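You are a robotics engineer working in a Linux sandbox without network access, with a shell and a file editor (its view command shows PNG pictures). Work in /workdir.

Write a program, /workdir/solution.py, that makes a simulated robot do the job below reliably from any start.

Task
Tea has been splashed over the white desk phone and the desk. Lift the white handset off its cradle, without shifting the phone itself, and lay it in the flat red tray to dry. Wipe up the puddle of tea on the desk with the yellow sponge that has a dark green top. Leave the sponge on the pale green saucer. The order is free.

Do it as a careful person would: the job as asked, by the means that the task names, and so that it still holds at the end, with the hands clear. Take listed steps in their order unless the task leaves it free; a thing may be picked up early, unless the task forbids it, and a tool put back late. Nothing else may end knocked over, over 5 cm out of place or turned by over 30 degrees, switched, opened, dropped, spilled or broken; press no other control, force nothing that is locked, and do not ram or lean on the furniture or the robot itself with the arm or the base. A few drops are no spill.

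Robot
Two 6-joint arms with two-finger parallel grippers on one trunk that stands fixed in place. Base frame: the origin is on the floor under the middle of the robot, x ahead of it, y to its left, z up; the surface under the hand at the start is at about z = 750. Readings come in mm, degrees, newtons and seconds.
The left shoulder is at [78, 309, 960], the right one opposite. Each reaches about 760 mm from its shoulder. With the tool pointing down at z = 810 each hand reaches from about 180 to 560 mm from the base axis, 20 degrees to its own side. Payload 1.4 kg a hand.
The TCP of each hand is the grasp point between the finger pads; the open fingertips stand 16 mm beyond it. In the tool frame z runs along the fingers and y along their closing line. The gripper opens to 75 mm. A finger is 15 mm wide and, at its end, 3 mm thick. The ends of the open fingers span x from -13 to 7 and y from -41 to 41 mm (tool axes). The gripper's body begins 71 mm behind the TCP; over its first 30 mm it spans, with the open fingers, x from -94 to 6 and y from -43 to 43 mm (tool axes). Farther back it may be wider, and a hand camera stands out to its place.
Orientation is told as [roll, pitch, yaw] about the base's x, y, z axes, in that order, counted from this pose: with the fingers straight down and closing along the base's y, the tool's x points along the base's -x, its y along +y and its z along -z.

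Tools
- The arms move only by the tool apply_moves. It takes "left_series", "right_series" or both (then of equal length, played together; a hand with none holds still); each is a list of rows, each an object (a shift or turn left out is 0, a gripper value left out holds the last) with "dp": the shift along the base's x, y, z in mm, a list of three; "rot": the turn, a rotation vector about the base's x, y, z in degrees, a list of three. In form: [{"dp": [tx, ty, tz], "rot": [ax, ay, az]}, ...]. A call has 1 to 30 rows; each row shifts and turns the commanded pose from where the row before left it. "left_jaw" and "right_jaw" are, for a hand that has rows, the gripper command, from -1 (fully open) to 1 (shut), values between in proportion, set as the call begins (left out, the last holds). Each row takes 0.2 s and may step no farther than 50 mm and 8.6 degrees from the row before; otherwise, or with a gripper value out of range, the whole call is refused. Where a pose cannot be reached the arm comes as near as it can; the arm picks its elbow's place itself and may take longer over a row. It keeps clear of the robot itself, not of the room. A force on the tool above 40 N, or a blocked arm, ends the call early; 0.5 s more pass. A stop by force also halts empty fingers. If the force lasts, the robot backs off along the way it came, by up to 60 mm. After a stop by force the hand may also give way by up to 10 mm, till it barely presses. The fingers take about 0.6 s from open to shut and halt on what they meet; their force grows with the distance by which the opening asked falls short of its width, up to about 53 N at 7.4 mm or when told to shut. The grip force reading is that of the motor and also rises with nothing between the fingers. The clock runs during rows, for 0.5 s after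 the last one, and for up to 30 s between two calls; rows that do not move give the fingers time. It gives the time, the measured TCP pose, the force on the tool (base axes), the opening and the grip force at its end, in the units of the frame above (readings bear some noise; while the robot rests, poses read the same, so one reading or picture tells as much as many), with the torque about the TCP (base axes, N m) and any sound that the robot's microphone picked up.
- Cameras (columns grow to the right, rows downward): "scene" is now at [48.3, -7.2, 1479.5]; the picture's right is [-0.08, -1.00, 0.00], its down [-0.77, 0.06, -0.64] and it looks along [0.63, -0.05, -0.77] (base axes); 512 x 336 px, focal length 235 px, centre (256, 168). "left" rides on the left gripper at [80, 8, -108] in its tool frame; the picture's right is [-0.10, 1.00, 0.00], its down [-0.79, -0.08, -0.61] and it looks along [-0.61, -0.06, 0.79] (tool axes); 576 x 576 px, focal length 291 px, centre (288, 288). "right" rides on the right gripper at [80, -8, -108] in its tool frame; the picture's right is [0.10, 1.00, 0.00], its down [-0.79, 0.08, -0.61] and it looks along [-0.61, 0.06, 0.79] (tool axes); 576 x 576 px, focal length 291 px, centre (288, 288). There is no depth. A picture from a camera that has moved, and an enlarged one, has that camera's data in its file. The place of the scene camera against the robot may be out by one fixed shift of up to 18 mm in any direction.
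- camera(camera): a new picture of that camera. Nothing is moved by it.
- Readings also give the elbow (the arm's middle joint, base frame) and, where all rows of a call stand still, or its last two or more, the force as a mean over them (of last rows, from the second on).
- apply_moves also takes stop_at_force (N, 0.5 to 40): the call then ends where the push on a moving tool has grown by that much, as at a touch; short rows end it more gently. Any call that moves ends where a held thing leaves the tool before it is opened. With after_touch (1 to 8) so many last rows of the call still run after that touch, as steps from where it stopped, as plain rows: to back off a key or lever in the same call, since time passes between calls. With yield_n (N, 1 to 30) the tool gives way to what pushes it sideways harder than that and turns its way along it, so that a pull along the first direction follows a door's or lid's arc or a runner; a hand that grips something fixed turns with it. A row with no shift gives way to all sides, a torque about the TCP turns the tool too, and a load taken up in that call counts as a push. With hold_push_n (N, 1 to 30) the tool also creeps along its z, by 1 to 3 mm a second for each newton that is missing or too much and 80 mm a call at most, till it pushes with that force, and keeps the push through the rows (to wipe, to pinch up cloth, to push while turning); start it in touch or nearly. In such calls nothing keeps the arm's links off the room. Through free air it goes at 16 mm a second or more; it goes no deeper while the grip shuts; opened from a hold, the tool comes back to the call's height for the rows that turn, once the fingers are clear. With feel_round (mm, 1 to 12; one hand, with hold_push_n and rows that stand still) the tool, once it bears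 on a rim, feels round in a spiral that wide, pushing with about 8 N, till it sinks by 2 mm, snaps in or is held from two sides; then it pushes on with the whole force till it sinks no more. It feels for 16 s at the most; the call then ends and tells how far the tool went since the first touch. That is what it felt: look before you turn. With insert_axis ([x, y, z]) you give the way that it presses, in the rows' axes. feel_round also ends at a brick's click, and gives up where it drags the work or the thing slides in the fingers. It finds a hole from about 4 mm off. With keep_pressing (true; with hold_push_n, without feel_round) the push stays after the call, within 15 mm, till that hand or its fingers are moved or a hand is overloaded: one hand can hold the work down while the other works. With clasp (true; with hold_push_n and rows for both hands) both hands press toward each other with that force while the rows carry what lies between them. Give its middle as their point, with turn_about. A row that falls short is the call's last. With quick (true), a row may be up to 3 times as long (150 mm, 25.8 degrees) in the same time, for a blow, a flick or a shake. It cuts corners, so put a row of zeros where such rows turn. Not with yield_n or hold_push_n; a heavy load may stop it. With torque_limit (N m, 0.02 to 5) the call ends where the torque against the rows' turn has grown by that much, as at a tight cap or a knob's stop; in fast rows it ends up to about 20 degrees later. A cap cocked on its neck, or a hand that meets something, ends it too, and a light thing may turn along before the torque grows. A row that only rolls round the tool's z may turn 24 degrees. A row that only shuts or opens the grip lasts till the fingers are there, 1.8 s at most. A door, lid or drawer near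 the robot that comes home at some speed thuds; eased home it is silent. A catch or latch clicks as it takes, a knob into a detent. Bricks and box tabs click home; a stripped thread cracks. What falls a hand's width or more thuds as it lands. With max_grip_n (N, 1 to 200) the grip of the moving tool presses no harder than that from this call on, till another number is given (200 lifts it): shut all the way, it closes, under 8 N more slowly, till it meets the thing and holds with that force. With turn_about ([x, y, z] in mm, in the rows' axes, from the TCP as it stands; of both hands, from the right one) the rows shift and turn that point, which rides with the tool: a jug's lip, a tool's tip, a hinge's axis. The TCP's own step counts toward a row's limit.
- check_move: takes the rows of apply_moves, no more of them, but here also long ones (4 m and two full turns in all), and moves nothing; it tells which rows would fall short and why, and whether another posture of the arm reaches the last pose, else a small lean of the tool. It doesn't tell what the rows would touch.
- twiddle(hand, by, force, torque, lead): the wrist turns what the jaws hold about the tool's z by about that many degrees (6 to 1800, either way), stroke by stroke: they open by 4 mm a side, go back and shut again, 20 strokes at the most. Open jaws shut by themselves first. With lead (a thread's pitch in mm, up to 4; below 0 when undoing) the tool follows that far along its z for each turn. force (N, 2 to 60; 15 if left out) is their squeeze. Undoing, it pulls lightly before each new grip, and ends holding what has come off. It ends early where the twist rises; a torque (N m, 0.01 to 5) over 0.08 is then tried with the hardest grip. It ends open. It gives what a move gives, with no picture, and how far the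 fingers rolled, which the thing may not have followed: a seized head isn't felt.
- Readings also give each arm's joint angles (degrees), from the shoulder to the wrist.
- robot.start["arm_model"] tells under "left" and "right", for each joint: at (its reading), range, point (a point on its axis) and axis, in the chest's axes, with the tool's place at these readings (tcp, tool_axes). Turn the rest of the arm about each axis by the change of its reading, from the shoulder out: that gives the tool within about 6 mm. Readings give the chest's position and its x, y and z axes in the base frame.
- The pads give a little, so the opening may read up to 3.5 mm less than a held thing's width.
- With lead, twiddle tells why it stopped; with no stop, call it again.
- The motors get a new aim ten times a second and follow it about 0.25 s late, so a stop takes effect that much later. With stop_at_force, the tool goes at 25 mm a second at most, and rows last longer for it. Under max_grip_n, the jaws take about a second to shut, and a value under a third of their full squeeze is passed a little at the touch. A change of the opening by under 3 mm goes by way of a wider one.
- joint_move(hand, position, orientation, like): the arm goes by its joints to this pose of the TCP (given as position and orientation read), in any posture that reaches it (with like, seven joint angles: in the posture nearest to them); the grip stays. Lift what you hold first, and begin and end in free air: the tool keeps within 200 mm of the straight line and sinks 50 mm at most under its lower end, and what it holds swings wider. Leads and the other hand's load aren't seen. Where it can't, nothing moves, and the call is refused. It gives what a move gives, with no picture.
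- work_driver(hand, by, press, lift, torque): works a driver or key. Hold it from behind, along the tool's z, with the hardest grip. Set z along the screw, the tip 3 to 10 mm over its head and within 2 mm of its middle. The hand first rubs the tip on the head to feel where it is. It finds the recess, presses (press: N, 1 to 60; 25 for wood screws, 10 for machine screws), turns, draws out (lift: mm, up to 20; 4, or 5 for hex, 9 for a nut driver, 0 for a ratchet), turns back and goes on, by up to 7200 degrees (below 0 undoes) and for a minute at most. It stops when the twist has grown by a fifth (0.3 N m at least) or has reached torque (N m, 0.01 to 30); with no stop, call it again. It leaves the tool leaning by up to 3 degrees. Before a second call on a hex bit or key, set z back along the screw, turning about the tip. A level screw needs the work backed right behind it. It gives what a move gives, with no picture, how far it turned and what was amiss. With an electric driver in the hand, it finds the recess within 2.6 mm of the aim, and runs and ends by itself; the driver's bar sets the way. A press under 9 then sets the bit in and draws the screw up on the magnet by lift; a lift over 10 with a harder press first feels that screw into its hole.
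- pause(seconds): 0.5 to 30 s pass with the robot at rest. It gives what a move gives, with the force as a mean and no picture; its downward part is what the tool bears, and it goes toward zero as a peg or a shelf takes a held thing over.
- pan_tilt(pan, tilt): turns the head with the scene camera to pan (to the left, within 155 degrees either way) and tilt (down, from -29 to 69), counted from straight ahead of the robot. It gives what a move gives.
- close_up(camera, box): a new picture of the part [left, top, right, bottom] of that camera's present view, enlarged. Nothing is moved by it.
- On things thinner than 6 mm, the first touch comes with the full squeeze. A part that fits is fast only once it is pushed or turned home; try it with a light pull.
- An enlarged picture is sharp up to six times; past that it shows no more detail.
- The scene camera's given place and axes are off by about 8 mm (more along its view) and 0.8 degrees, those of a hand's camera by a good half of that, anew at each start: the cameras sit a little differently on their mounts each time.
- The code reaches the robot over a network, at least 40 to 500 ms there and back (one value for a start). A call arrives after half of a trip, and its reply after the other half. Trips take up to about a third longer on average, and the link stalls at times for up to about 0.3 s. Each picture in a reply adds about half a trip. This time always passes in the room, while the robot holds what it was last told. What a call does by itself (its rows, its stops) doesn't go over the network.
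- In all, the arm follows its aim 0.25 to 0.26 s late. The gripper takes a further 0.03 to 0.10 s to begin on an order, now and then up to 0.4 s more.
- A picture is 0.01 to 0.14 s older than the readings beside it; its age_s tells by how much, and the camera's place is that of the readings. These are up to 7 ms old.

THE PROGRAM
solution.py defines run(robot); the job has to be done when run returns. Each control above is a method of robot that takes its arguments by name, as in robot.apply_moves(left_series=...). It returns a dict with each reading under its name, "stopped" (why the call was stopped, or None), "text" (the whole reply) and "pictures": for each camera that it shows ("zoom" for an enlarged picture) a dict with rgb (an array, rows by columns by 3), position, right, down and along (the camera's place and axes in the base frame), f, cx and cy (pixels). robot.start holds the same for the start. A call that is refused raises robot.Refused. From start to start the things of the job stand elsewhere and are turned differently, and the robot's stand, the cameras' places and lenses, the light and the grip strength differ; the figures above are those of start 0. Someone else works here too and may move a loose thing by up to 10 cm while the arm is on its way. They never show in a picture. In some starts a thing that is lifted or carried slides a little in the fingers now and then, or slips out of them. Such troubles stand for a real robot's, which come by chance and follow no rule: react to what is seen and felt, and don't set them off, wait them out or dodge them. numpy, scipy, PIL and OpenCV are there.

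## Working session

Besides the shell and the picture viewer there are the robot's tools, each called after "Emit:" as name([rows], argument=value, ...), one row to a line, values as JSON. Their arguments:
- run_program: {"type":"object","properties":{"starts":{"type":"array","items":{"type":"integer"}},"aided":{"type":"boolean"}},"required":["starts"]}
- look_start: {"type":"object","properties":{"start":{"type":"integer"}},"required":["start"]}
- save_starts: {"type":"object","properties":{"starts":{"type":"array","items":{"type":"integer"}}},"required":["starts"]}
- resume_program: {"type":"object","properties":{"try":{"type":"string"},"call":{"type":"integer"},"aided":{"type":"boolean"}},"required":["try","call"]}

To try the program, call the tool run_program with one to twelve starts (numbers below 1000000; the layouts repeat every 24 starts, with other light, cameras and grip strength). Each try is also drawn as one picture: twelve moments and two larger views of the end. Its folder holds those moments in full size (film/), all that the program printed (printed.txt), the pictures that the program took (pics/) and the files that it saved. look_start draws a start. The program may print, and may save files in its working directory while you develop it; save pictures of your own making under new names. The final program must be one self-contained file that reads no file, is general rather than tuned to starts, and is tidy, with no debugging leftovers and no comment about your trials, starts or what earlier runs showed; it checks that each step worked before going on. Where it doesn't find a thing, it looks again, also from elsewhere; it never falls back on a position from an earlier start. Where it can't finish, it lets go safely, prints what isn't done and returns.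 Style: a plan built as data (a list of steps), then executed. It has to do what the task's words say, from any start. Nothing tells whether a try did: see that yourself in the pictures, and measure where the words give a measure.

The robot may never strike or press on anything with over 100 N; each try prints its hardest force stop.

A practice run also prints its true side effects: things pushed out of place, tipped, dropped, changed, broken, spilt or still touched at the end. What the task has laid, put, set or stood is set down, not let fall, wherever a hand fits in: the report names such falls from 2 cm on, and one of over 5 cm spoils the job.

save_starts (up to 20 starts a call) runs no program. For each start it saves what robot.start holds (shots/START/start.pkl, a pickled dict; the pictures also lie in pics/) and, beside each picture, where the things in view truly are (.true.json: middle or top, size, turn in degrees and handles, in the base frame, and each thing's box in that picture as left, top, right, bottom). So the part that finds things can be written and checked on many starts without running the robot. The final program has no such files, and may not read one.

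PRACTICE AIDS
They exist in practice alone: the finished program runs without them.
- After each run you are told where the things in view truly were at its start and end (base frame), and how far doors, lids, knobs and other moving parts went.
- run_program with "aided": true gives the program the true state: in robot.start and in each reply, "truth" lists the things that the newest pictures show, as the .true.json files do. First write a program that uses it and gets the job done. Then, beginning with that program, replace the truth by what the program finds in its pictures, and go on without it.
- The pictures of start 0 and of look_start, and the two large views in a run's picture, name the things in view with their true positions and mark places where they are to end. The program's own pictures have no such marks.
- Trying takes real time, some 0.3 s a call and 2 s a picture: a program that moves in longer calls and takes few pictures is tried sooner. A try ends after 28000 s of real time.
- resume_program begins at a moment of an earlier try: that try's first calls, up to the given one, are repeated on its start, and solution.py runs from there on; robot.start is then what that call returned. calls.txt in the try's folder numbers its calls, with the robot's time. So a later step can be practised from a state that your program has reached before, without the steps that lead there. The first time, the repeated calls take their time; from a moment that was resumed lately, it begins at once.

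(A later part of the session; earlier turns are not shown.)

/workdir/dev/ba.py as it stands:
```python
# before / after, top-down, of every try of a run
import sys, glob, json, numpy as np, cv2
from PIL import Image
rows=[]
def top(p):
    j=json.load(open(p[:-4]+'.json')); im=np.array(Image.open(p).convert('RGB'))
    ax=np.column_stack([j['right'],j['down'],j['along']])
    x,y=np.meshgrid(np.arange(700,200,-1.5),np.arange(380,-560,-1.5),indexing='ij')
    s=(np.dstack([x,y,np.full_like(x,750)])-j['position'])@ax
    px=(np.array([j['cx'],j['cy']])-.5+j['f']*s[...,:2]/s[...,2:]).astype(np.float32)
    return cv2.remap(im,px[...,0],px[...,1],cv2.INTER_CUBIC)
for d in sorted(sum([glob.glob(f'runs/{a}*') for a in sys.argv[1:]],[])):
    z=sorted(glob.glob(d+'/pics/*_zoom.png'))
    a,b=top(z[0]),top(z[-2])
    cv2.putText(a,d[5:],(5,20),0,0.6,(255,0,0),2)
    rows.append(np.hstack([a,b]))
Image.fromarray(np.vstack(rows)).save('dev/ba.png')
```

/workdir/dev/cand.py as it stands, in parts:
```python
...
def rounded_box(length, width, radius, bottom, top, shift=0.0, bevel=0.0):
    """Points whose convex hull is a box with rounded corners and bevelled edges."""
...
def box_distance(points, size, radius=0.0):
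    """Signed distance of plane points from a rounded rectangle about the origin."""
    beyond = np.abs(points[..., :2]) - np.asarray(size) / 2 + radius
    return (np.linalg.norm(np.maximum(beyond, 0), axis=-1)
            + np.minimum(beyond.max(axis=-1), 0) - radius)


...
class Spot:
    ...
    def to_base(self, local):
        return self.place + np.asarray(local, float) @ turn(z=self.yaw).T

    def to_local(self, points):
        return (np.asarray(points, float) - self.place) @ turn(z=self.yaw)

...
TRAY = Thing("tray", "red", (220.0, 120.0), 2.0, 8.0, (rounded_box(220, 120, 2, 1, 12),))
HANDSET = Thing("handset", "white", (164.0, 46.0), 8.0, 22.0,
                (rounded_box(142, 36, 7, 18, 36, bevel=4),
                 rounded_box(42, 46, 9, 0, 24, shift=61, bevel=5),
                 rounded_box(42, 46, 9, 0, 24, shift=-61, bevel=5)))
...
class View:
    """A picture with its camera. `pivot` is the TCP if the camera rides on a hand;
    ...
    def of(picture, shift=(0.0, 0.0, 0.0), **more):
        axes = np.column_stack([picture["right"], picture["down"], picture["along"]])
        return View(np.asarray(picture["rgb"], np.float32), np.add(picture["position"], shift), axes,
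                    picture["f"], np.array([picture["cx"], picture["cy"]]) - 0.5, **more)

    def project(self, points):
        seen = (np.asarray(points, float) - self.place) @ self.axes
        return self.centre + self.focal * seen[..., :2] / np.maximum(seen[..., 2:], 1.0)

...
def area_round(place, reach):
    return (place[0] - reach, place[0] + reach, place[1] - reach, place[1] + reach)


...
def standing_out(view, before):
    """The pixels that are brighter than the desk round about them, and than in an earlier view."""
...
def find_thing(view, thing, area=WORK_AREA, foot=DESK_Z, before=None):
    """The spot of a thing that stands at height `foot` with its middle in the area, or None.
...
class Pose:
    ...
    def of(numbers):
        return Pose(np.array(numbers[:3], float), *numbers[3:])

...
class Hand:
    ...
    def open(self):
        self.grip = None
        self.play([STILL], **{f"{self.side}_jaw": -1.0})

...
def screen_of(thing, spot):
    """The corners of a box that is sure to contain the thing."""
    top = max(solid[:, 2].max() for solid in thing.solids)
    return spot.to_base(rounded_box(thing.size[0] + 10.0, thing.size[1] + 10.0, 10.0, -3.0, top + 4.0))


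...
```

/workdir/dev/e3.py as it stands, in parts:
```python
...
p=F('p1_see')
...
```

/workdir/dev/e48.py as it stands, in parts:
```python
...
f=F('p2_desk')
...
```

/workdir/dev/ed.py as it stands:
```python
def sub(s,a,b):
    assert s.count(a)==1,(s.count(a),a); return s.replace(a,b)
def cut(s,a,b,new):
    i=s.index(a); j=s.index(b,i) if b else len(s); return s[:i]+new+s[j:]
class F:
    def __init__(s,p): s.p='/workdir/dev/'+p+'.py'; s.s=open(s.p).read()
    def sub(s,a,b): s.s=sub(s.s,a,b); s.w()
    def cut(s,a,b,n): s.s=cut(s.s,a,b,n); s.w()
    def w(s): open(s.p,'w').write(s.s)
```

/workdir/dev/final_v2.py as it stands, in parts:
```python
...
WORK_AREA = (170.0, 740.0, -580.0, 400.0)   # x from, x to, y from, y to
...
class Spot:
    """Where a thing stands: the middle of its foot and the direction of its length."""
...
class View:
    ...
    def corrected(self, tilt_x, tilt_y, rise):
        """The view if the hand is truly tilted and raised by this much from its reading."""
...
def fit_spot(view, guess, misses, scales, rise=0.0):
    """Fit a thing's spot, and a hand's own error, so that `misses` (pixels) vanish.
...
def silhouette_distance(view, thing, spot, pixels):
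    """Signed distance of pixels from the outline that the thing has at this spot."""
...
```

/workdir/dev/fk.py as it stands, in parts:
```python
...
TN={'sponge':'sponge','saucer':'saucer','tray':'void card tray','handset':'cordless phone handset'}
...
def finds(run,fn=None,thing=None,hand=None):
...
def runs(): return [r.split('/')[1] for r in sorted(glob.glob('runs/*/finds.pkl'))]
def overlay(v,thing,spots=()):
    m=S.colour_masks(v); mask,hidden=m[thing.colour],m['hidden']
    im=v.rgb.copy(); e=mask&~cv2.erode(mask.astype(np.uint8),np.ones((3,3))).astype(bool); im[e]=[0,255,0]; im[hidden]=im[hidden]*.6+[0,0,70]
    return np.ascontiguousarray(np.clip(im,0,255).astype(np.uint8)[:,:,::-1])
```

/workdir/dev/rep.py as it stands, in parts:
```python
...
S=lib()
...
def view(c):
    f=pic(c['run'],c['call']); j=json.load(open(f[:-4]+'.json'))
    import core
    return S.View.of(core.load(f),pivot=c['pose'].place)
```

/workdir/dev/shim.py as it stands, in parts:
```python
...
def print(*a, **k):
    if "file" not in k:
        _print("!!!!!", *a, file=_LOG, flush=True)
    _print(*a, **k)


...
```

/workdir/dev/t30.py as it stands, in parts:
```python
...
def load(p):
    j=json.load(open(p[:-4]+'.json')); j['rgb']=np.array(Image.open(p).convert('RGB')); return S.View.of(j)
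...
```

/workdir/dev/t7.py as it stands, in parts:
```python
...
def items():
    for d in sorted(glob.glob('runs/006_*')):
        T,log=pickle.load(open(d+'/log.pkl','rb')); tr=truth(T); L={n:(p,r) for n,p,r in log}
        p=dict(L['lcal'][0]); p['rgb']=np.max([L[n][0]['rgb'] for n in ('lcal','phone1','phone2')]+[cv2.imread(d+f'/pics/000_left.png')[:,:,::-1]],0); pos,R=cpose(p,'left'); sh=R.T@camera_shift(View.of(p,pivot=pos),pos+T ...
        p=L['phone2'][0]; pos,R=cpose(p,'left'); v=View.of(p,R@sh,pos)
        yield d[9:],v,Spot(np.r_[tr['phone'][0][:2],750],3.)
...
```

```bash
cd /workdir && python3 dev/ba.py 028; cut -c1-60 runs/028_start1021/calls.txt | sed -n '105,242p' | awk '{printf "%s:%s:%s ", $1,$2,substr($4,1,3)}'; echo; ls runs/028_start1021/pics | grep png | tr '\n' ' '
```

```text
105:163.2:clo 106:164.8:cam 107:165.1:clo 108:165.6:cam 109:166.0:clo 110:167.7:che 111:167.9:che 112:171.1:app 113:173.0:app 114:173.2:cam 115:173.9:che 116:174.9:app 117:176.9:app 118:177.1:cam 119:177.9:che 120:179.3:app 121:181.2:app 122:181.5:cam 123:184.0:app 124:186.9:app 125:188.5:app 126:189.6:app 127:190.0:che 128:190.3:che 129:190.5:che 130:190.7:che 131:191.0:che 132:194.5:app 133:196.0:app 134:196.9:app 135:198.3:app 136:200.2:app 137:205.0:app 138:205.2:cam 139:205.6:clo 140:206.4:cam 141:206.8:clo 142:208.5:che 143:208.8:che 144:212.3:app 145:214.2:app 146:214.5:cam 147:215.2:che 148:216.2:app 149:218.1:app 150:218.4:cam 151:219.3:che 152:220.5:app 153:222.4:app 154:222.7:cam 155:223.7:che 156:224.8:app 157:226.8:app 158:227.0:cam 159:228.0:che 160:229.1:app 161:231.1:app 162:231.3:cam 163:232.2:che 164:233.3:app 165:235.3:app 166:235.5:cam 167:238.1:app 168:240.8:app 169:242.3:app 170:243.9:app 171:244.3:che 172:244.5:che 173:244.8:che 174:245.0:che 175:245.2:che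 176:247.6:app 177:249.1:app 178:249.4:cam 179:251.3:app 180:252.9:app 181:253.1:cam 182:255.7:app 183:256.8:app 184:258.7:app 185:260.1:app 186:265.4:app 187:265.7:cam 188:266.1:clo 189:266.9:cam 190:267.3:clo 191:269.0:che 192:269.3:che 193:269.5:che 194:269.8:che 195:270.0:che 196:270.2:che 197:270.5:che 198:270.7:che 199:271.0:che 200:276.2:app 201:278.2:app 202:278.4:cam 203:279.1:che 204:279.4:che 205:279.6:che 206:280.5:app 207:282.5:app 208:282.7:cam 209:283.4:che 210:283.7:che 211:284.8:app 212:286.8:app 213:287.0:cam 214:289.6:app 215:292.6:app 216:294.1:app 217:295.5:app 218:295.9:che 219:296.1:che 220:296.4:che 221:296.6:che 222:297.6:app 223:299.1:app 224:299.4:cam 225:301.3:app 226:302.8:app 227:303.1:cam 228:305.9:app 229:307.1:app 230:309.0:app 231:310.4:app 232:315.5:app 233:315.8:cam 234:316.1:clo 235:317.1:cam 236:317.5:clo 237:318.0:cam 238:318.4:clo 239:318.9:cam 240:319.3:clo 241:321.0:cam 242:321.4:clo 
000_left.png 000_right.png 000_scene.png 005_scene.png 006_zoom.png 008_scene.png 009_zoom.png 011_scene.png 012_zoom.png 015_right.png 019_scene.png 020_zoom.png 021_scene.png 022_zoom.png 027_right.png 031_right.png 036_right.png 069_scene.png 070_zoom.png 074_right.png 078_right.png 085_scene.png 086_zoom.png 087_scene.png 088_zoom.png 094_left.png 098_left.png 103_left.png 124_scene.png 125_zoom.png 126_scene.png 127_zoom.png 128_scene.png 129_zoom.png 134_right.png 139_right.png 143_right.png 161_scene.png 162_zoom.png 163_scene.png 164_zoom.png 169_right.png 174_right.png 178_right.png 182_right.png 187_right.png 191_right.png 204_right.png 207_right.png 214_scene.png 215_zoom.png 216_scene.png 217_zoom.png 229_right.png 236_right.png 241_right.png 253_right.png 256_right.png 263_scene.png 264_zoom.png 265_scene.png 266_zoom.png 267_scene.png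 268_zoom.png 269_scene.png 270_zoom.png 271_scene.png 272_zoom.png 
```

View /workdir/dev/ba.png

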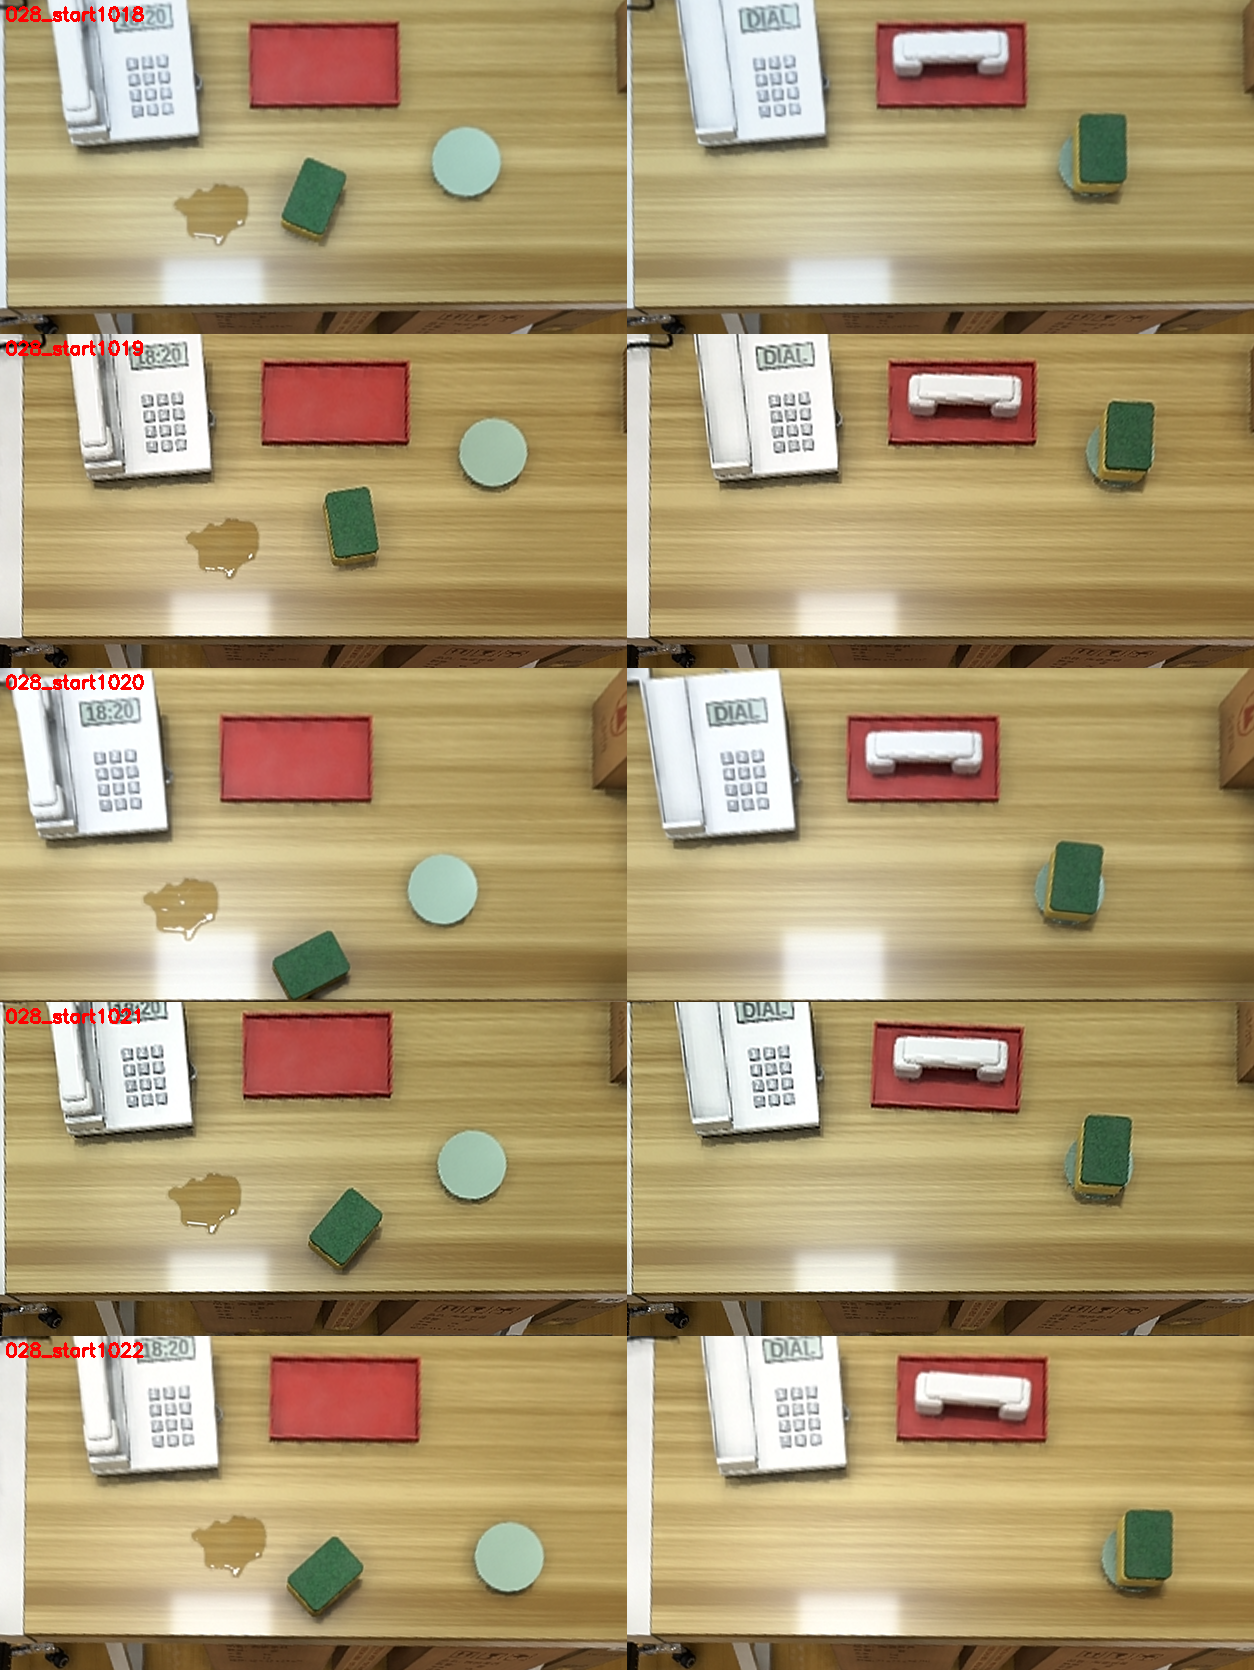

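```bash
cd /workdir && python3 - <<'EOF'
from PIL import Image, ImageDraw
d='runs/028_start1021/pics/'
names=['143_right','164_zoom','191_right','204_right','207_right','215_zoom','241_right','253_right','256_right']
W=420
im=Image.new('RGB',(W*3,W*3))
for i,n in enumerate(names):
    a=Image.open(d+n+'.png').convert('RGB')
    if n=='164_zoom': a=a.crop((130,40,340,250))
    a.thumbnail((W,W)) if a.width>W else None
    if a.width<W: a=a.resize((W,int(a.height*W/a.width)))
    ImageDraw.Draw(a).text((4,4),n,fill=(255,0,255))
    im.paste(a,(W*(i%3),W*(i//3)))
im.save('dev/a.png')
EOF
```

```text
(no output)
```

View /workdir/dev/a.png

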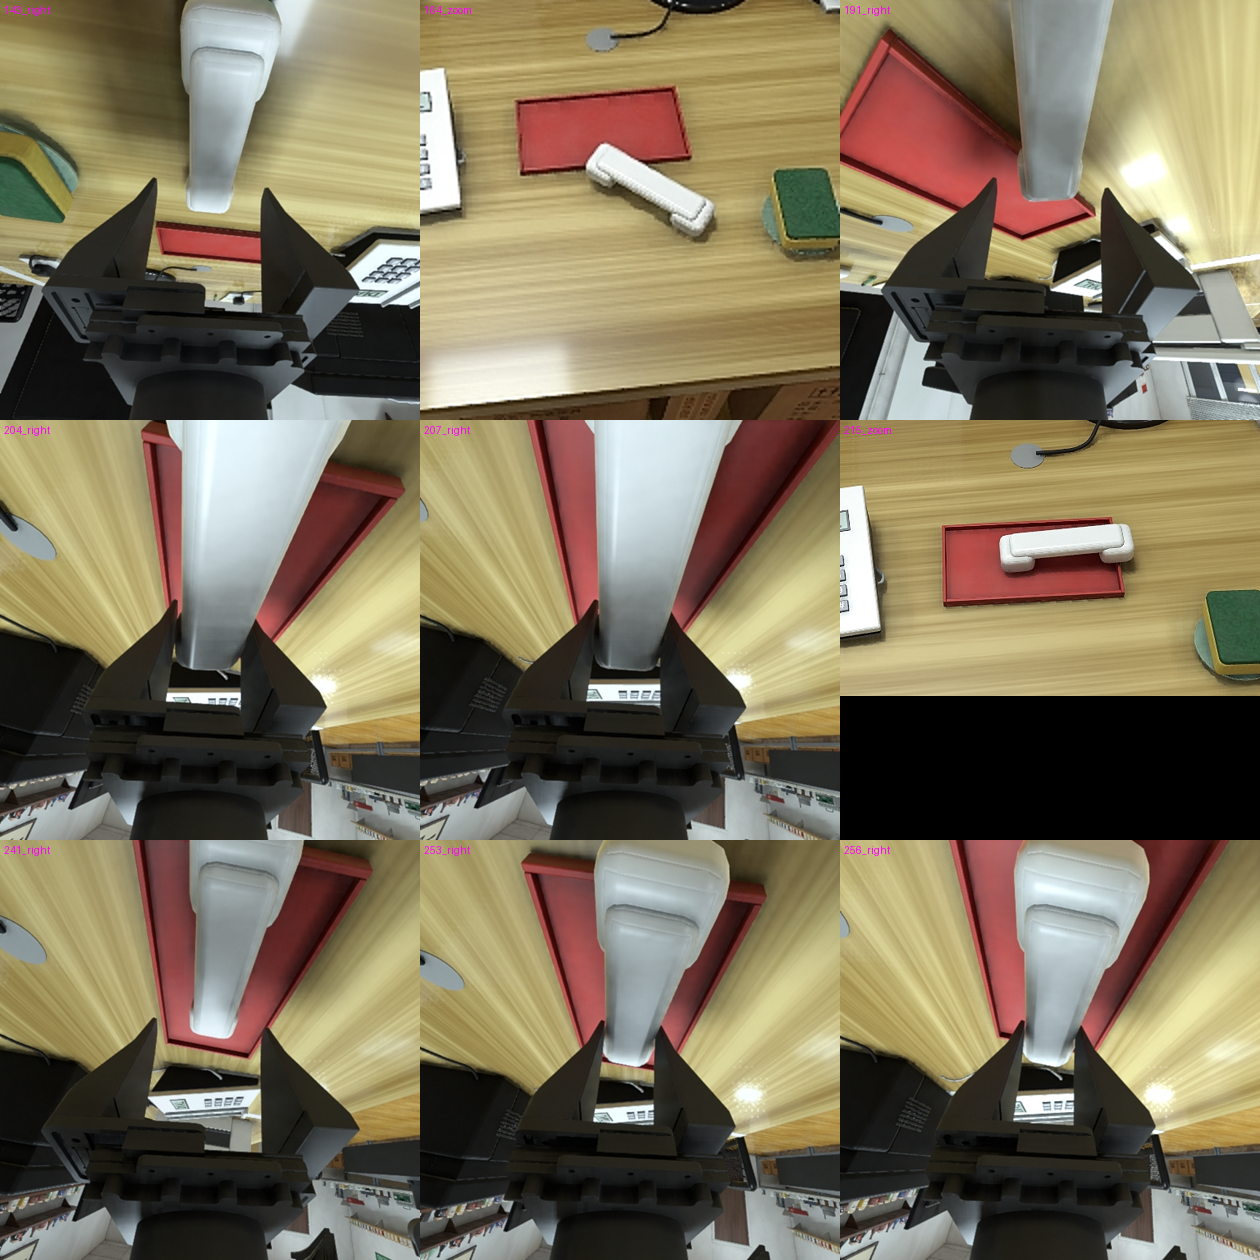

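```bash
cd /workdir && cat > dev/t34.py <<'EOF'
from fk import *
from PIL import Image
def hand_view(p,gap=75.,side='right'):
    j=json.load(open(p[:-4]+'.json')); j['rgb']=np.array(Image.open(p).convert('RGB'))
    s=1 if side=='right' else -1
    M=np.column_stack([[s*.10,1,0],[-.79,s*.08,-.61],[-.61,s*.06,.79]])
    A=np.column_stack([j['right'],j['down'],j['along']]); U,_,V=np.linalg.svd(A@M.T); R=U@V
    place=np.array(j['position'])-R@[80,-8*s,-108]
    finger=np.array([[x,y,z] for z,back,thick in((18.,-15.,5.),(-58.,-40.,40.)) for x in(back,9.) for y in(gap/2-2,gap/2+thick)])
    return S.View.of(j,pivot=place,screens=tuple(place+f@R.T for f in(finger,finger*[1,-1,1])))
def head_view(p):
    j=json.load(open(p[:-4]+'.json')); j['rgb']=np.array(Image.open(p).convert('RGB')); return S.View.of(j)
if __name__=='__main__':
    d='runs/028_start1021/pics/'
    last=S.find_thing(head_view(d+'164_zoom.png'),S.HANDSET,before=head_view(d+'006_zoom.png')); print('head',last)
    ims=[]
    for n in (169,174,178,182,187,191):
        v=hand_view(d+f'{n}_right.png'); r=S.find_thing(v,S.HANDSET,S.area_round(last.place,130.)); print(n,v.pivot,r)
        im=overlay(v,S.HANDSET)
        if r:
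            last=r
            for so in S.HANDSET.solids: cv2.polylines(im,[cv2.convexHull(v.project(r.to_base(so)).astype(np.int32))],True,(255,0,255),1)
        ims.append(cv2.resize(im[:420],None,fx=.72,fy=.72,interpolation=cv2.INTER_AREA))
    cv2.imwrite('dev/a.png',np.vstack([np.hstack(ims[:3]),np.hstack(ims[3:])]))
EOF
python3 dev/t34.py
```

```text
head Spot(place=array([ 511.4, -140.7,  750. ]), yaw=np.float64(49.5108989209295))
169 [ 459.4 -120.3  874.7] Spot(place=array([ 484.9, -103.4,  757.7]), yaw=np.float64(53.377503832068335))
174 [ 482.9 -105.9  829.8] Spot(place=array([ 494.4, -101.8,  752.6]), yaw=np.float64(53.55827468259366))
178 [534.2 -61.6 813.8] Spot(place=array([505.3, -89.8, 751.7]), yaw=np.float64(55.18099981385678))
182 [516.  -72.2 828.4] Spot(place=array([496.9, -95.8, 754.8]), yaw=np.float64(54.32512021407431))
187 [ 496.2 -100.4  824.4] Spot(place=array([525.5, -60.4, 742.4]), yaw=np.float64(50.22881969424258))
191 [525.2 -63.8 814.5] Spot(place=array([501.3, -94.6, 754.7]), yaw=np.float64(54.54018573918256))
```

View /workdir/dev/a.png

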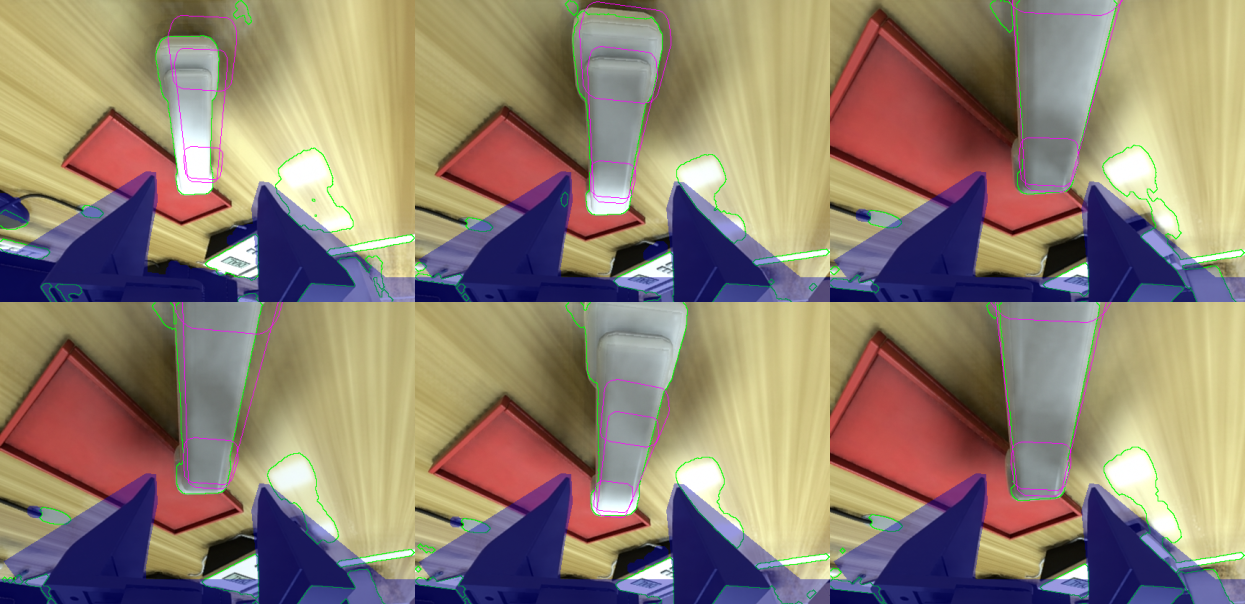

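```bash
cd /workdir && cat > dev/e49.py <<'EOF'
from ed import F
f=F('p1_see')
f.sub('''def find_thing(view, thing, area=WORK_AREA''','''def fit_outline(view, thing, guess, rise, outline, per_mm):
    """Fit a thing to the outline pixels that lie near a guess. Gives how many agree, and its spot or None."""
    doubt = max(18.0, thing.size[0] / 8) * per_mm
    near = outline[np.abs(silhouette_distance(view.corrected(0.0, 0.0, rise), thing, guess, outline)) < doubt]
    if len(near) < 40:
        return 0.0, None
    some = near[::len(near) // 300 + 1]
    spot, misses = fit_spot(view, guess, lambda v, s: silhouette_distance(v, thing, s, some) + 0.5,
                            scales=(4 * per_mm, 1.5), rise=rise)
    share = np.mean(np.abs(misses) < 1.5 + 1.5 * per_mm)
    return (share * len(near), spot) if share > 0.5 else (0.0, None)


def find_thing(view, thing, area=WORK_AREA''')
f.cut('''    doubt = max(18.0, thing.size[0] / 8) * per_mm
    outline = outline[np.abs''','''

def key_pattern''','''    # A hand sees the handset end-on, so its place along its length is in doubt.
    slides = (0.0, -35.0, 35.0) if thing is HANDSET and view.pivot is not None else (0.0,)
    fits = [fit_outline(view, thing, Spot(guess.to_base([slide, 0.0, 0.0]), guess.yaw), rises[number], outline, per_mm)
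            for slide in slides]
    return max(fits, key=lambda fit: fit[0])[1]
''')
EOF
python3 dev/e49.py && python3 dev/t34.py && cat > dev/t35.py <<'EOF'
# old against new on recorded hand finds of the handset
from fk import *
import multiprocessing as mp, importlib.util
cv2.setNumThreads(1)
spec=importlib.util.spec_from_file_location('O','/workdir/dev/final_v2.py'); O=importlib.util.module_from_spec(spec); sys.modules['O']=O; spec.loader.exec_module(O)
def one(d):
    v=d['a'][0]; new=S.find_thing(v,S.HANDSET,*d['a'][2:],**d['k']); old=O.find_thing(v,O.HANDSET,*d['a'][2:],**d['k'])
    t=d['truth'].get(TN['handset']); c=np.array(t['centre'],float) if t else np.zeros(3)
    f=lambda r: None if r is None else np.r_[(r.place-c)[:2],r.place[2]-750]
    return d['run'],d['n'],f(old),f(new),t and t.get('tilt')
if __name__=='__main__':
    ds=[{k:(x if k!='a' else [x[0],None]+x[2:]) for k,x in d.items() if k!='r'} for run in runs() for d in finds(run,'find_thing','handset',True)]
    with mp.Pool(2) as p: res=p.map(one,ds)
    same=0
    for run,n,o,w,t in res:
        if (o is None and w is None) or (o is not None and w is not None and np.abs(o-w).max()<2.5): same+=1
        else: print(run,n,'old',o,'new',w,'tilt',t)
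    print(same,'same of',len(res))
EOF
timeout 550 python3 dev/t35.py
```

```text
head Spot(place=array([ 511.4, -140.7,  750. ]), yaw=np.float64(49.5108989209295))
169 [ 459.4 -120.3  874.7] Spot(place=array([ 485. , -103.2,  758.4]), yaw=np.float64(53.42471943479527))
174 [ 482.9 -105.9  829.8] Spot(place=array([ 492.9, -103.4,  754.3]), yaw=np.float64(53.52144925219336))
178 [534.2 -61.6 813.8] Spot(place=array([505.2, -89.8, 751.7]), yaw=np.float64(55.17968989048866))
182 [516.  -72.2 828.4] Spot(place=array([ 492. , -104.3,  759.1]), yaw=np.float64(53.7082274758704))
187 [ 496.2 -100.4  824.4] Spot(place=array([ 493.9, -105.7,  755.6]), yaw=np.float64(53.43084927983917))
191 [525.2 -63.8 814.5] Spot(place=array([500.8, -95.2, 755. ]), yaw=np.float64(54.518204779629265))
015_start12 119 old [ 5.7  6.5 -0.1] new [4.8 8.3 2.7] tilt 0
015_start12 123 old [ 4.8  6.6 -0.1] new [2.9 8.2 2.5] tilt 0
017_start10 200 old [ 6.1 -3.8 -2.5] new [10.8 -1.4 -3.5] tilt 0
017_start10 204 old [ 6.6 -4.4 -2.7] new [11.1 -1.2 -3.8] tilt 0
018_start1 55 old [  3.8 104.7  -3.6] new [-21.3 108.4   0.9] tilt 17
018_start1 80 old [-10.7 109.4  -2. ] new [-29.2 111.   -0. ] tilt 17
018_start1 84 old [100.6 121.3  -4. ] new [ 64.3 124.7  -4.1] tilt 17
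018_start1 116 old [-16.9 108.1  -1.8] new [-34.2 109.7  -0.1] tilt 17
018_start1 120 old [-39.1 130.    2.1] new [-65.6 121.1   8.1] tilt 17
018_start1 142 old [-14.1 106.4  -1.7] new [-30.1 108.   -0.1] tilt 17
018_start1 172 old [ -8.1 107.6  -1.9] new [-26.4 109.3   0.2] tilt 17
019_start0 94 old [-1.9 11.9  2.5] new [ 1.5 15.1  3.6] tilt 0
020_start1 170 old [ 5.6 -2.1  3.1] new [ 4.3 -8.8  4.7] tilt 0
021_start11 108 old [ 5.8 -5.3 -1.6] new [-3.6 -5.2  0.9] tilt 0
021_start13 114 old None new [-296.8 -326.2    1.3] tilt 13
021_start13 127 old [-291.1 -320.1   11.2] new [-292.2 -327.4   18.7] tilt 13
021_start13 169 old None new [-292.7 -322.6    1.1] tilt 13
021_start13 182 old None new [-298.8 -324.6    0.3] tilt 13
022_start13 105 old [-2.8 11.2  2.9] new [ 1.4 12.4  2.6] tilt 0
023_start23 120 old [ 1.7  6.7 -2. ] new [2.3 9.6 0.4] tilt 0
023_start7 110 old [ 9.3 -1.9 -2.4] new [-1.1 -2.5 -1. ] tilt 0
024_start47 117 old [4.  5.5 0. ] new [1.4 5.4 0.6] tilt 0
025_start50 116 old [-9.9  7.3 -0.8] new [-17.2   7.6   1.7] tilt 0
025_start51 119 old [ 2.5 14.4 -0.1] new [-0.4 14.9  2. ] tilt 0
138 same of 162
```

```bash
cd /workdir && cat > dev/e50.py <<'EOF'
from ed import F
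f=F('p1_see')
f.cut('''    # A hand sees the handset end-on''','''

def key_pattern''','''    support, spot = fit_outline(view, thing, guess, rises[number], outline, per_mm)
    if spot and thing is HANDSET and view.pivot is not None:    # seen end-on, a part of it may pass for the whole
        for slide in (-35.0, 35.0):
            slid = Spot(guess.to_base([slide, 0.0, 0.0]), guess.yaw)
            more, other = fit_outline(view, thing, slid, rises[number], outline, per_mm)
            if more > 1.2 * support:
                support, spot = more, other
    return spot
''')
EOF
python3 dev/e50.py && python3 dev/t34.py && timeout 500 python3 dev/t35.py
```

```text
head Spot(place=array([ 511.4, -140.7,  750. ]), yaw=np.float64(49.5108989209295))
169 [ 459.4 -120.3  874.7] Spot(place=array([ 485. , -103.2,  758.4]), yaw=np.float64(53.42471943479527))
174 [ 482.9 -105.9  829.8] Spot(place=array([ 492.9, -103.4,  754.3]), yaw=np.float64(53.52144925219336))
178 [534.2 -61.6 813.8] Spot(place=array([505.2, -89.8, 751.7]), yaw=np.float64(55.17968989048866))
182 [516.  -72.2 828.4] Spot(place=array([496.9, -95.8, 754.8]), yaw=np.float64(54.325116000107634))
187 [ 496.2 -100.4  824.4] Spot(place=array([ 493.8, -105.9,  755.6]), yaw=np.float64(53.39512714015255))
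191 [525.2 -63.8 814.5] Spot(place=array([501. , -95. , 754.9]), yaw=np.float64(54.53546932443623))
015_start12 119 old [ 5.7  6.5 -0.1] new [4.8 8.3 2.7] tilt 0
015_start12 123 old [ 4.8  6.6 -0.1] new [2.9 8.2 2.5] tilt 0
019_start0 94 old [-1.9 11.9  2.5] new [ 1.5 15.1  3.6] tilt 0
022_start13 105 old [-2.8 11.2  2.9] new [ 1.4 12.4  2.6] tilt 0
023_start23 120 old [ 1.7  6.7 -2. ] new [2.3 9.6 0.4] tilt 0
023_start7 110 old [ 9.3 -1.9 -2.4] new [-1.1 -2.5 -1. ] tilt 0
025_start50 116 old [-9.9  7.3 -0.8] new [-17.2   7.6   1.7] tilt 0
025_start51 119 old [ 2.5 14.4 -0.1] new [-0.4 14.9  2. ] tilt 0
154 same of 162
```

```bash
cd /workdir && cat dev/p1_see.py dev/p2_desk.py dev/p3_hand.py dev/p4_job.py > solution.py && cp solution.py dev/final_v3.py && python3 dev/lint.py && sed -n '/^def fit_outline/,/^def key_pattern/p' solution.py
```

```text
unused def run
check 655     def open(self):
check 665         self.open()
check 842     hand.open()
1225 lines
def fit_outline(view, thing, guess, rise, outline, per_mm):
    """Fit a thing to the outline pixels that lie near a guess. Gives how many agree, and its spot or None."""
    doubt = max(18.0, thing.size[0] / 8) * per_mm
    near = outline[np.abs(silhouette_distance(view.corrected(0.0, 0.0, rise), thing, guess, outline)) < doubt]
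    if len(near) < 40:
        return 0.0, None
    some = near[::len(near) // 300 + 1]
    spot, misses = fit_spot(view, guess, lambda v, s: silhouette_distance(v, thing, s, some) + 0.5,
                            scales=(4 * per_mm, 1.5), rise=rise)
    share = np.mean(np.abs(misses) < 1.5 + 1.5 * per_mm)
    return (share * len(near), spot) if share > 0.5 else (0.0, None)


def find_thing(view, thing, area=WORK_AREA, foot=DESK_Z, before=None):
    """The spot of a thing that stands at height `foot` with its middle in the area, or None.

    What was just as bright in the view `before`, like the phone or a lamp's sheen, does not count."""
    masks = colour_masks(view)
    mask, hidden = masks[thing.colour], masks["hidden"]
    if before is not None:
        unchanged = mask & ~standing_out(view, before)
        mask, hidden = mask & ~unchanged, hidden | unchanged
    rises = (0.0,) if view.pivot is None else (0.0, -12.0, 12.0)
    views = [view.corrected(0.0, 0.0, rise) for rise in rises]
    guess, number, agreement = match_footprint(views, np.where(mask, 1.0, hidden - 1.0), area, foot, thing)
    if agreement < 0.3:
        return None

    contours, _ = cv2.findContours(mask.astype(np.uint8), cv2.RETR_EXTERNAL, cv2.CHAIN_APPROX_NONE)
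    outline = np.vstack([c[:, 0] for c in contours])
    outline = outline[view.shows(outline) & ~hidden[outline[:, 1], outline[:, 0]]]
    per_mm = view.focal / ((guess.place - view.place) @ view.axes[:, 2])
    support, spot = fit_outline(view, thing, guess, rises[number], outline, per_mm)
    if spot and thing is HANDSET and view.pivot is not None:    # seen end-on, a part of it may pass for the whole
        for slide in (-35.0, 35.0):
            slid = Spot(guess.to_base([slide, 0.0, 0.0]), guess.yaw)
            more, other = fit_outline(view, thing, slid, rises[number], outline, per_mm)
            if more > 1.2 * support:
                support, spot = more, other
    return spot


def key_pattern(view, phone, area):
```

Emit:
run_program(starts=[1021,1015], aided=true)

```text
start 1021: the program ran to its end; ended at 262 s after 193 calls; force stops 0; side effects: none; picture: runs/029_start1021/film.png
truly, at the start (base frame, mm): cordless phone handset middle [569.0, 275.0, 811.0], turned -87.0 degrees; void card tray bed top [600.0, -70.0, 754.0], turned -90.0 degrees; sponge middle [337.0, -109.0, 766.0]; saucer middle [434.0, -297.0, 756.0], turned 70.0 degrees; white printer scanner lid middle [570.0, 608.0, 921.0], turned to -0.0 degrees (shut 0.0, open 80.0); white printer middle [568.0, 628.0, 841.0], turned -178.0 degrees; void card tray middle [600.0, -70.0, 756.0], turned -90.0 degrees; desk phone hash key middle [518.0, 155.0, 784.0], slid to -0.0 (shut 0.0, open 2.0); desk phone star key middle [516.0, 197.0, 783.0], slid to -0.0 (shut 0.0, open 2.0); desk phone nine key middle [537.0, 156.0, 788.0], slid to -0.0 (shut 0.0, open 2.0); desk phone seven key middle [535.0, 198.0, 787.0], slid to -0.0 (shut 0.0, open 2.0); desk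 phone six key middle [556.0, 157.0, 792.0], slid to -0.0 (shut 0.0, open 2.0); white printer cord middle [689.0, 408.0, 762.0]; desk phone zero key middle [517.0, 176.0, 783.0], slid to -0.0 (shut 0.0, open 2.0); desk phone four key middle [553.0, 199.0, 791.0], slid to -0.0 (shut 0.0, open 2.0); desk phone eight key middle [536.0, 177.0, 788.0], slid to -0.0 (shut 0.0, open 2.0)
truly, at the end (base frame, mm): cordless phone handset middle [607.0, -71.0, 772.0], turned 1.0 degrees; void card tray bed top [600.0, -70.0, 754.0], turned -90.0 degrees; sponge middle [436.0, -291.0, 778.0]; saucer middle [434.0, -297.0, 756.0], turned 70.0 degrees; white printer scanner lid middle [570.0, 608.0, 921.0], turned to -0.0 degrees (shut 0.0, open 80.0); white printer middle [568.0, 628.0, 841.0], turned -178.0 degrees; gift box middle [485.0, -706.0, 838.0], turned -91.0 degrees; desk phone star key middle [516.0, 196.0, 783.0], slid to -0.0 (shut 0.0, open 2.0); desk phone seven key middle [534.0, 198.0, 787.0], slid to -0.0 (shut 0.0, open 2.0); desk phone zero key middle [517.0, 175.0, 783.0], slid to -0.0 (shut 0.0, open 2.0)
truly, parts that move: white printer scanner lid turns from 0 (shut) to 80 (open) degrees: -0 at the start, -0 to -0 on the way, -0 at the end; desk phone hash key slides from 0 (shut) to 2 (open) mm: -0 at the start, -0 to -0 on the way, -0 at the end; desk phone star key slides from 0 (shut) to 2 (open) mm: -0 at the start, -0 to -0 on the way, -0 at the end; desk phone nine key slides from 0 (shut) to 2 (open) mm: -0 at the start, -0 to -0 on the way, -0 at the end; desk phone seven key slides from 0 (shut) to 2 (open) mm: -0 at the start, -0 to -0 on the way, -0 at the end; desk phone six key slides from 0 (shut) to 2 (open) mm: -0 at the start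, -0 to -0 on the way, -0 at the end; desk phone zero key slides from 0 (shut) to 2 (open) mm: -0 at the start, -0 to -0 on the way, -0 at the end; desk phone four key slides from 0 (shut) to 2 (open) mm: -0 at the start, -0 to -0 on the way, -0 at the end

start 1015: the program ran to its end; ended at 226 s after 146 calls; force stops 0; side effects: none; picture: runs/029_start1015/film.png
truly, at the start (base frame, mm): cordless phone handset middle [569.0, 225.0, 811.0], turned -87.0 degrees; void card tray bed top [600.0, -120.0, 754.0], turned -90.0 degrees; sponge middle [438.0, -157.0, 766.0]; saucer middle [399.0, -330.0, 756.0], turned 68.0 degrees; white printer scanner lid middle [570.0, 558.0, 921.0], turned to -0.0 degrees (shut 0.0, open 80.0); white printer middle [568.0, 578.0, 841.0], turned -178.0 degrees; void card tray middle [600.0, -120.0, 756.0], turned -90.0 degrees; desk phone star key middle [516.0, 147.0, 783.0], slid to -0.0 (shut 0.0, open 2.0); desk phone hash key middle [518.0, 105.0, 784.0], slid to -0.0 (shut 0.0, open 2.0); desk phone seven key middle [535.0, 148.0, 787.0], slid to -0.0 (shut 0.0, open 2.0); desk phone nine key middle [537.0, 106.0, 788.0], slid to -0.0 (shut 0.0, open 2.0); desk phone zero key middle [517.0, 126.0, 783.0], slid to -0.0 (shut 0.0, open 2.0); desk phone four key middle [553.0, 149.0, 791.0], slid to -0.0 (shut 0.0, open 2.0); desk phone six key middle [556.0, 107.0, 792.0], slid to -0.0 (shut 0.0, open 2.0); desk phone eight key middle [536.0, 127.0, 788.0], slid to -0.0 (shut 0.0, open 2.0); desk phone one key middle [572.0, 151.0, 796.0], slid to -0.0 (shut 0.0, open 2.0)
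truly, at the end (base frame, mm): cordless phone handset middle [601.0, -119.0, 772.0], turned -1.0 degrees; void card tray bed top [600.0, -120.0, 754.0], turned -90.0 degrees; sponge middle [396.0, -331.0, 778.0]; saucer middle [399.0, -330.0, 756.0], turned 68.0 degrees; white printer scanner lid middle [570.0, 558.0, 921.0], turned to -0.0 degrees (shut 0.0, open 80.0); white printer middle [568.0, 578.0, 841.0], turned -178.0 degrees; gift box cord handle middle [422.0, -755.0, 891.0], turned to 138.0 degrees (shut -25.0, open 138.0)
truly, parts that move: white printer scanner lid turns from 0 (shut) to 80 (open) degrees: -0 at the start, -0 to -0 on the way, -0 at the end; desk phone star key slides from 0 (shut) to 2 (open) mm: -0 at the start, -0 to -0 on the way, -0 at the end; desk phone hash key slides from 0 (shut) to 2 (open) mm: -0 at the start, -0 to -0 on the way, -0 at the end; desk phone seven key slides from 0 (shut) to 2 (open) mm: -0 at the start, -0 to -0 on the way, -0 at the end; desk phone nine key slides from 0 (shut) to 2 (open) mm: -0 at the start, -0 to -0 on the way, -0 at the end; desk phone zero key slides from 0 (shut) to 2 (open) mm: -0 at the start, -0 to -0 on the way, -0 at the end; desk phone four key slides from 0 (shut) to 2 (open) mm: -0 at the start, -0 to -0 on the way, -0 at the end; desk phone six key slides from 0 (shut) to 2 (open) mm: -0 at the start, -0 to -0 on the way, -0 at the end
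```

```bash
cd /workdir && ls runs/029_start1021/pics | grep png | grep -v scene | tr '\n' ' '; cat > dev/sheet.py <<'EOF'
import sys, glob
from PIL import Image, ImageDraw
d=f'runs/{sys.argv[1]}/pics/'; W=310
fs=[glob.glob(d+f'{int(n):03d}_*.png')[0] for n in sys.argv[2:]]
im=Image.new('RGB',(W*4,230*((len(fs)+3)//4)))
for i,f in enumerate(fs):
    a=Image.open(f).convert('RGB'); a=a.resize((W,int(a.height*W/a.width))).crop((0,0,W,230))
    ImageDraw.Draw(a).text((4,4),f.split('/')[-1],fill=(255,0,255)); im.paste(a,(W*(i%4),230*(i//4)))
im.save('dev/a.png')
EOF
python3 dev/sheet.py 029_start1021 $(ls runs/029_start1021/pics | grep png | grep -v scene | cut -c1-3 | sed 's/^0*//' | awk '$1>125' | head -16)
```

```text
000_left.png 000_right.png 006_zoom.png 009_zoom.png 012_zoom.png 015_right.png 020_zoom.png 022_zoom.png 027_right.png 031_right.png 065_zoom.png 069_right.png 073_right.png 082_zoom.png 084_zoom.png 090_left.png 095_left.png 115_zoom.png 117_zoom.png 119_zoom.png 124_right.png 129_right.png 143_right.png 146_right.png 157_zoom.png 159_zoom.png 174_right.png 182_right.png 187_right.png 201_right.png 205_right.png 213_zoom.png 215_zoom.png 217_zoom.png 219_zoom.png 221_zoom.png 
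```

View /workdir/dev/a.png

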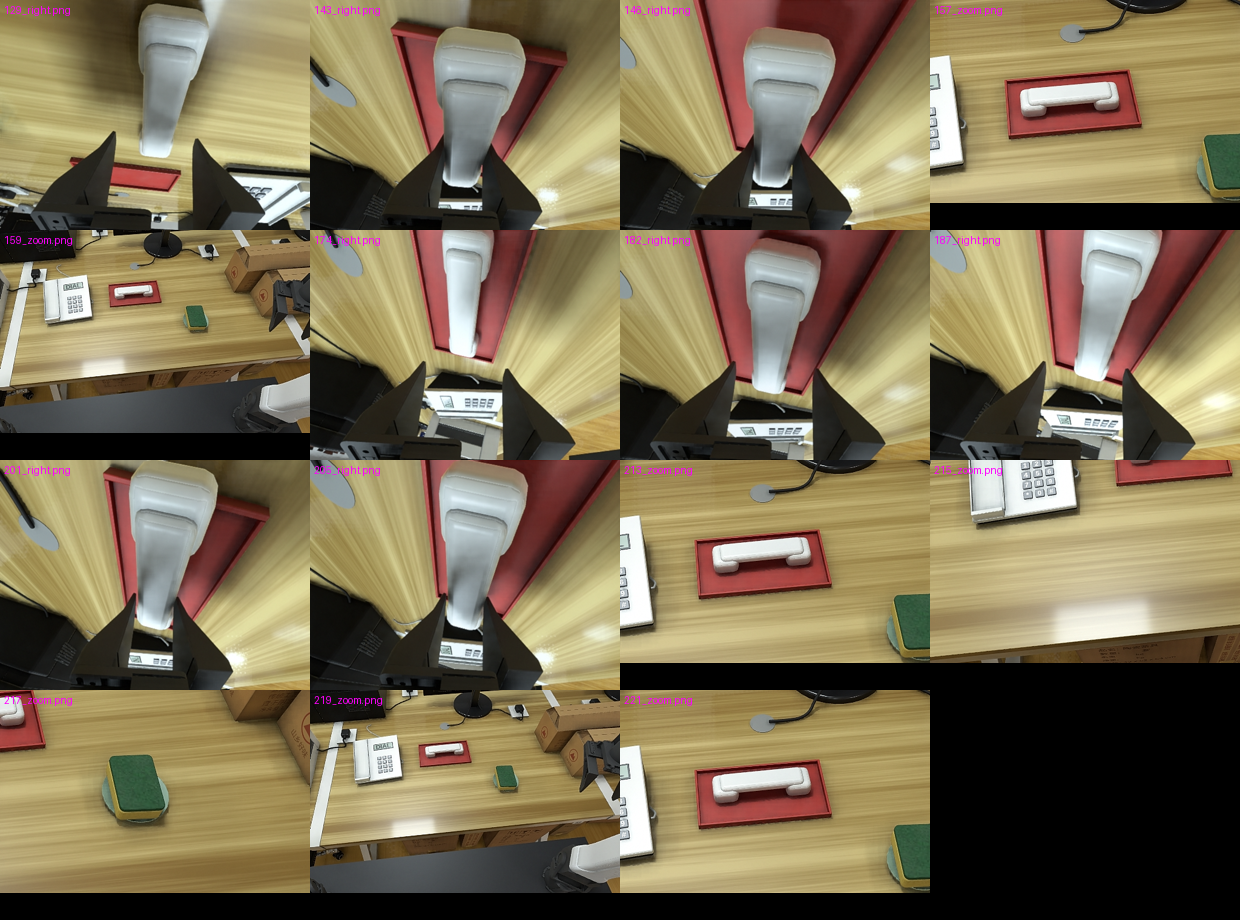

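```bash
cd /workdir && cat > dev/t36.py <<'EOF'
from t34 import *
from dataclasses import replace
import multiprocessing as mp
cv2.setNumThreads(1)
def check(a):
    p,first=a
    v=head_view(p); b=head_view(first)
    t=S.find_thing(b,S.TRAY); area=S.area_round(t.place,180.)
    h=S.find_thing(v,S.HANDSET,area,S.TRAY_BED,before=b)
    tr=h and S.find_thing(replace(v,screens=(S.screen_of(S.HANDSET,h),)),S.TRAY,area)
    if not tr: return p,h,tr,None
    c=h.to_base(S.rounded_box(*S.HANDSET.size,S.HANDSET.radius,0.,0.))
    return p,h,tr,S.box_distance(tr.to_local(c),S.TRAY.size).max()
if __name__=='__main__':
    d='runs/029_start1021/pics/'
    for n in (157,213,221): print(check((d+f'{n}_zoom.png',d+'006_zoom.png')))
    v=head_view(d+'157_zoom.png'); b=head_view(d+'006_zoom.png')
    im=overlay(v,S.HANDSET); so=S.standing_out(v,b); im2=im.copy(); im2[~so]//=2
    _,h,_,_=check((d+'157_zoom.png',d+'006_zoom.png'))
    ims=[im,im2]+([overlay(replace(v,screens=(S.screen_of(S.HANDSET,h),)),S.TRAY)] if h else [])
    cv2.imwrite('dev/a.png',np.hstack([i[60:280,80:380] for i in ims]))
EOF
python3 dev/t36.py
```

```text
('runs/029_start1021/pics/157_zoom.png', Spot(place=array([614.1, -90.8, 754. ]), yaw=np.float64(88.9396149601113)), Spot(place=array([615.3, -94.1, 750. ]), yaw=np.float64(90.52106710623467)), np.float64(-24.347236715206904))
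('runs/029_start1021/pics/213_zoom.png', Spot(place=array([622.5, -95.3, 754. ]), yaw=np.float64(91.2511755409668)), Spot(place=array([615.2, -94.1, 750. ]), yaw=np.float64(90.47932305322752)), np.float64(-26.61008376774683))
('runs/029_start1021/pics/221_zoom.png', Spot(place=array([622.5, -95.3, 754. ]), yaw=np.float64(91.25836048866168)), Spot(place=array([615.3, -94.1, 750. ]), yaw=np.float64(90.50632382561601)), np.float64(-26.606205511754553))
```

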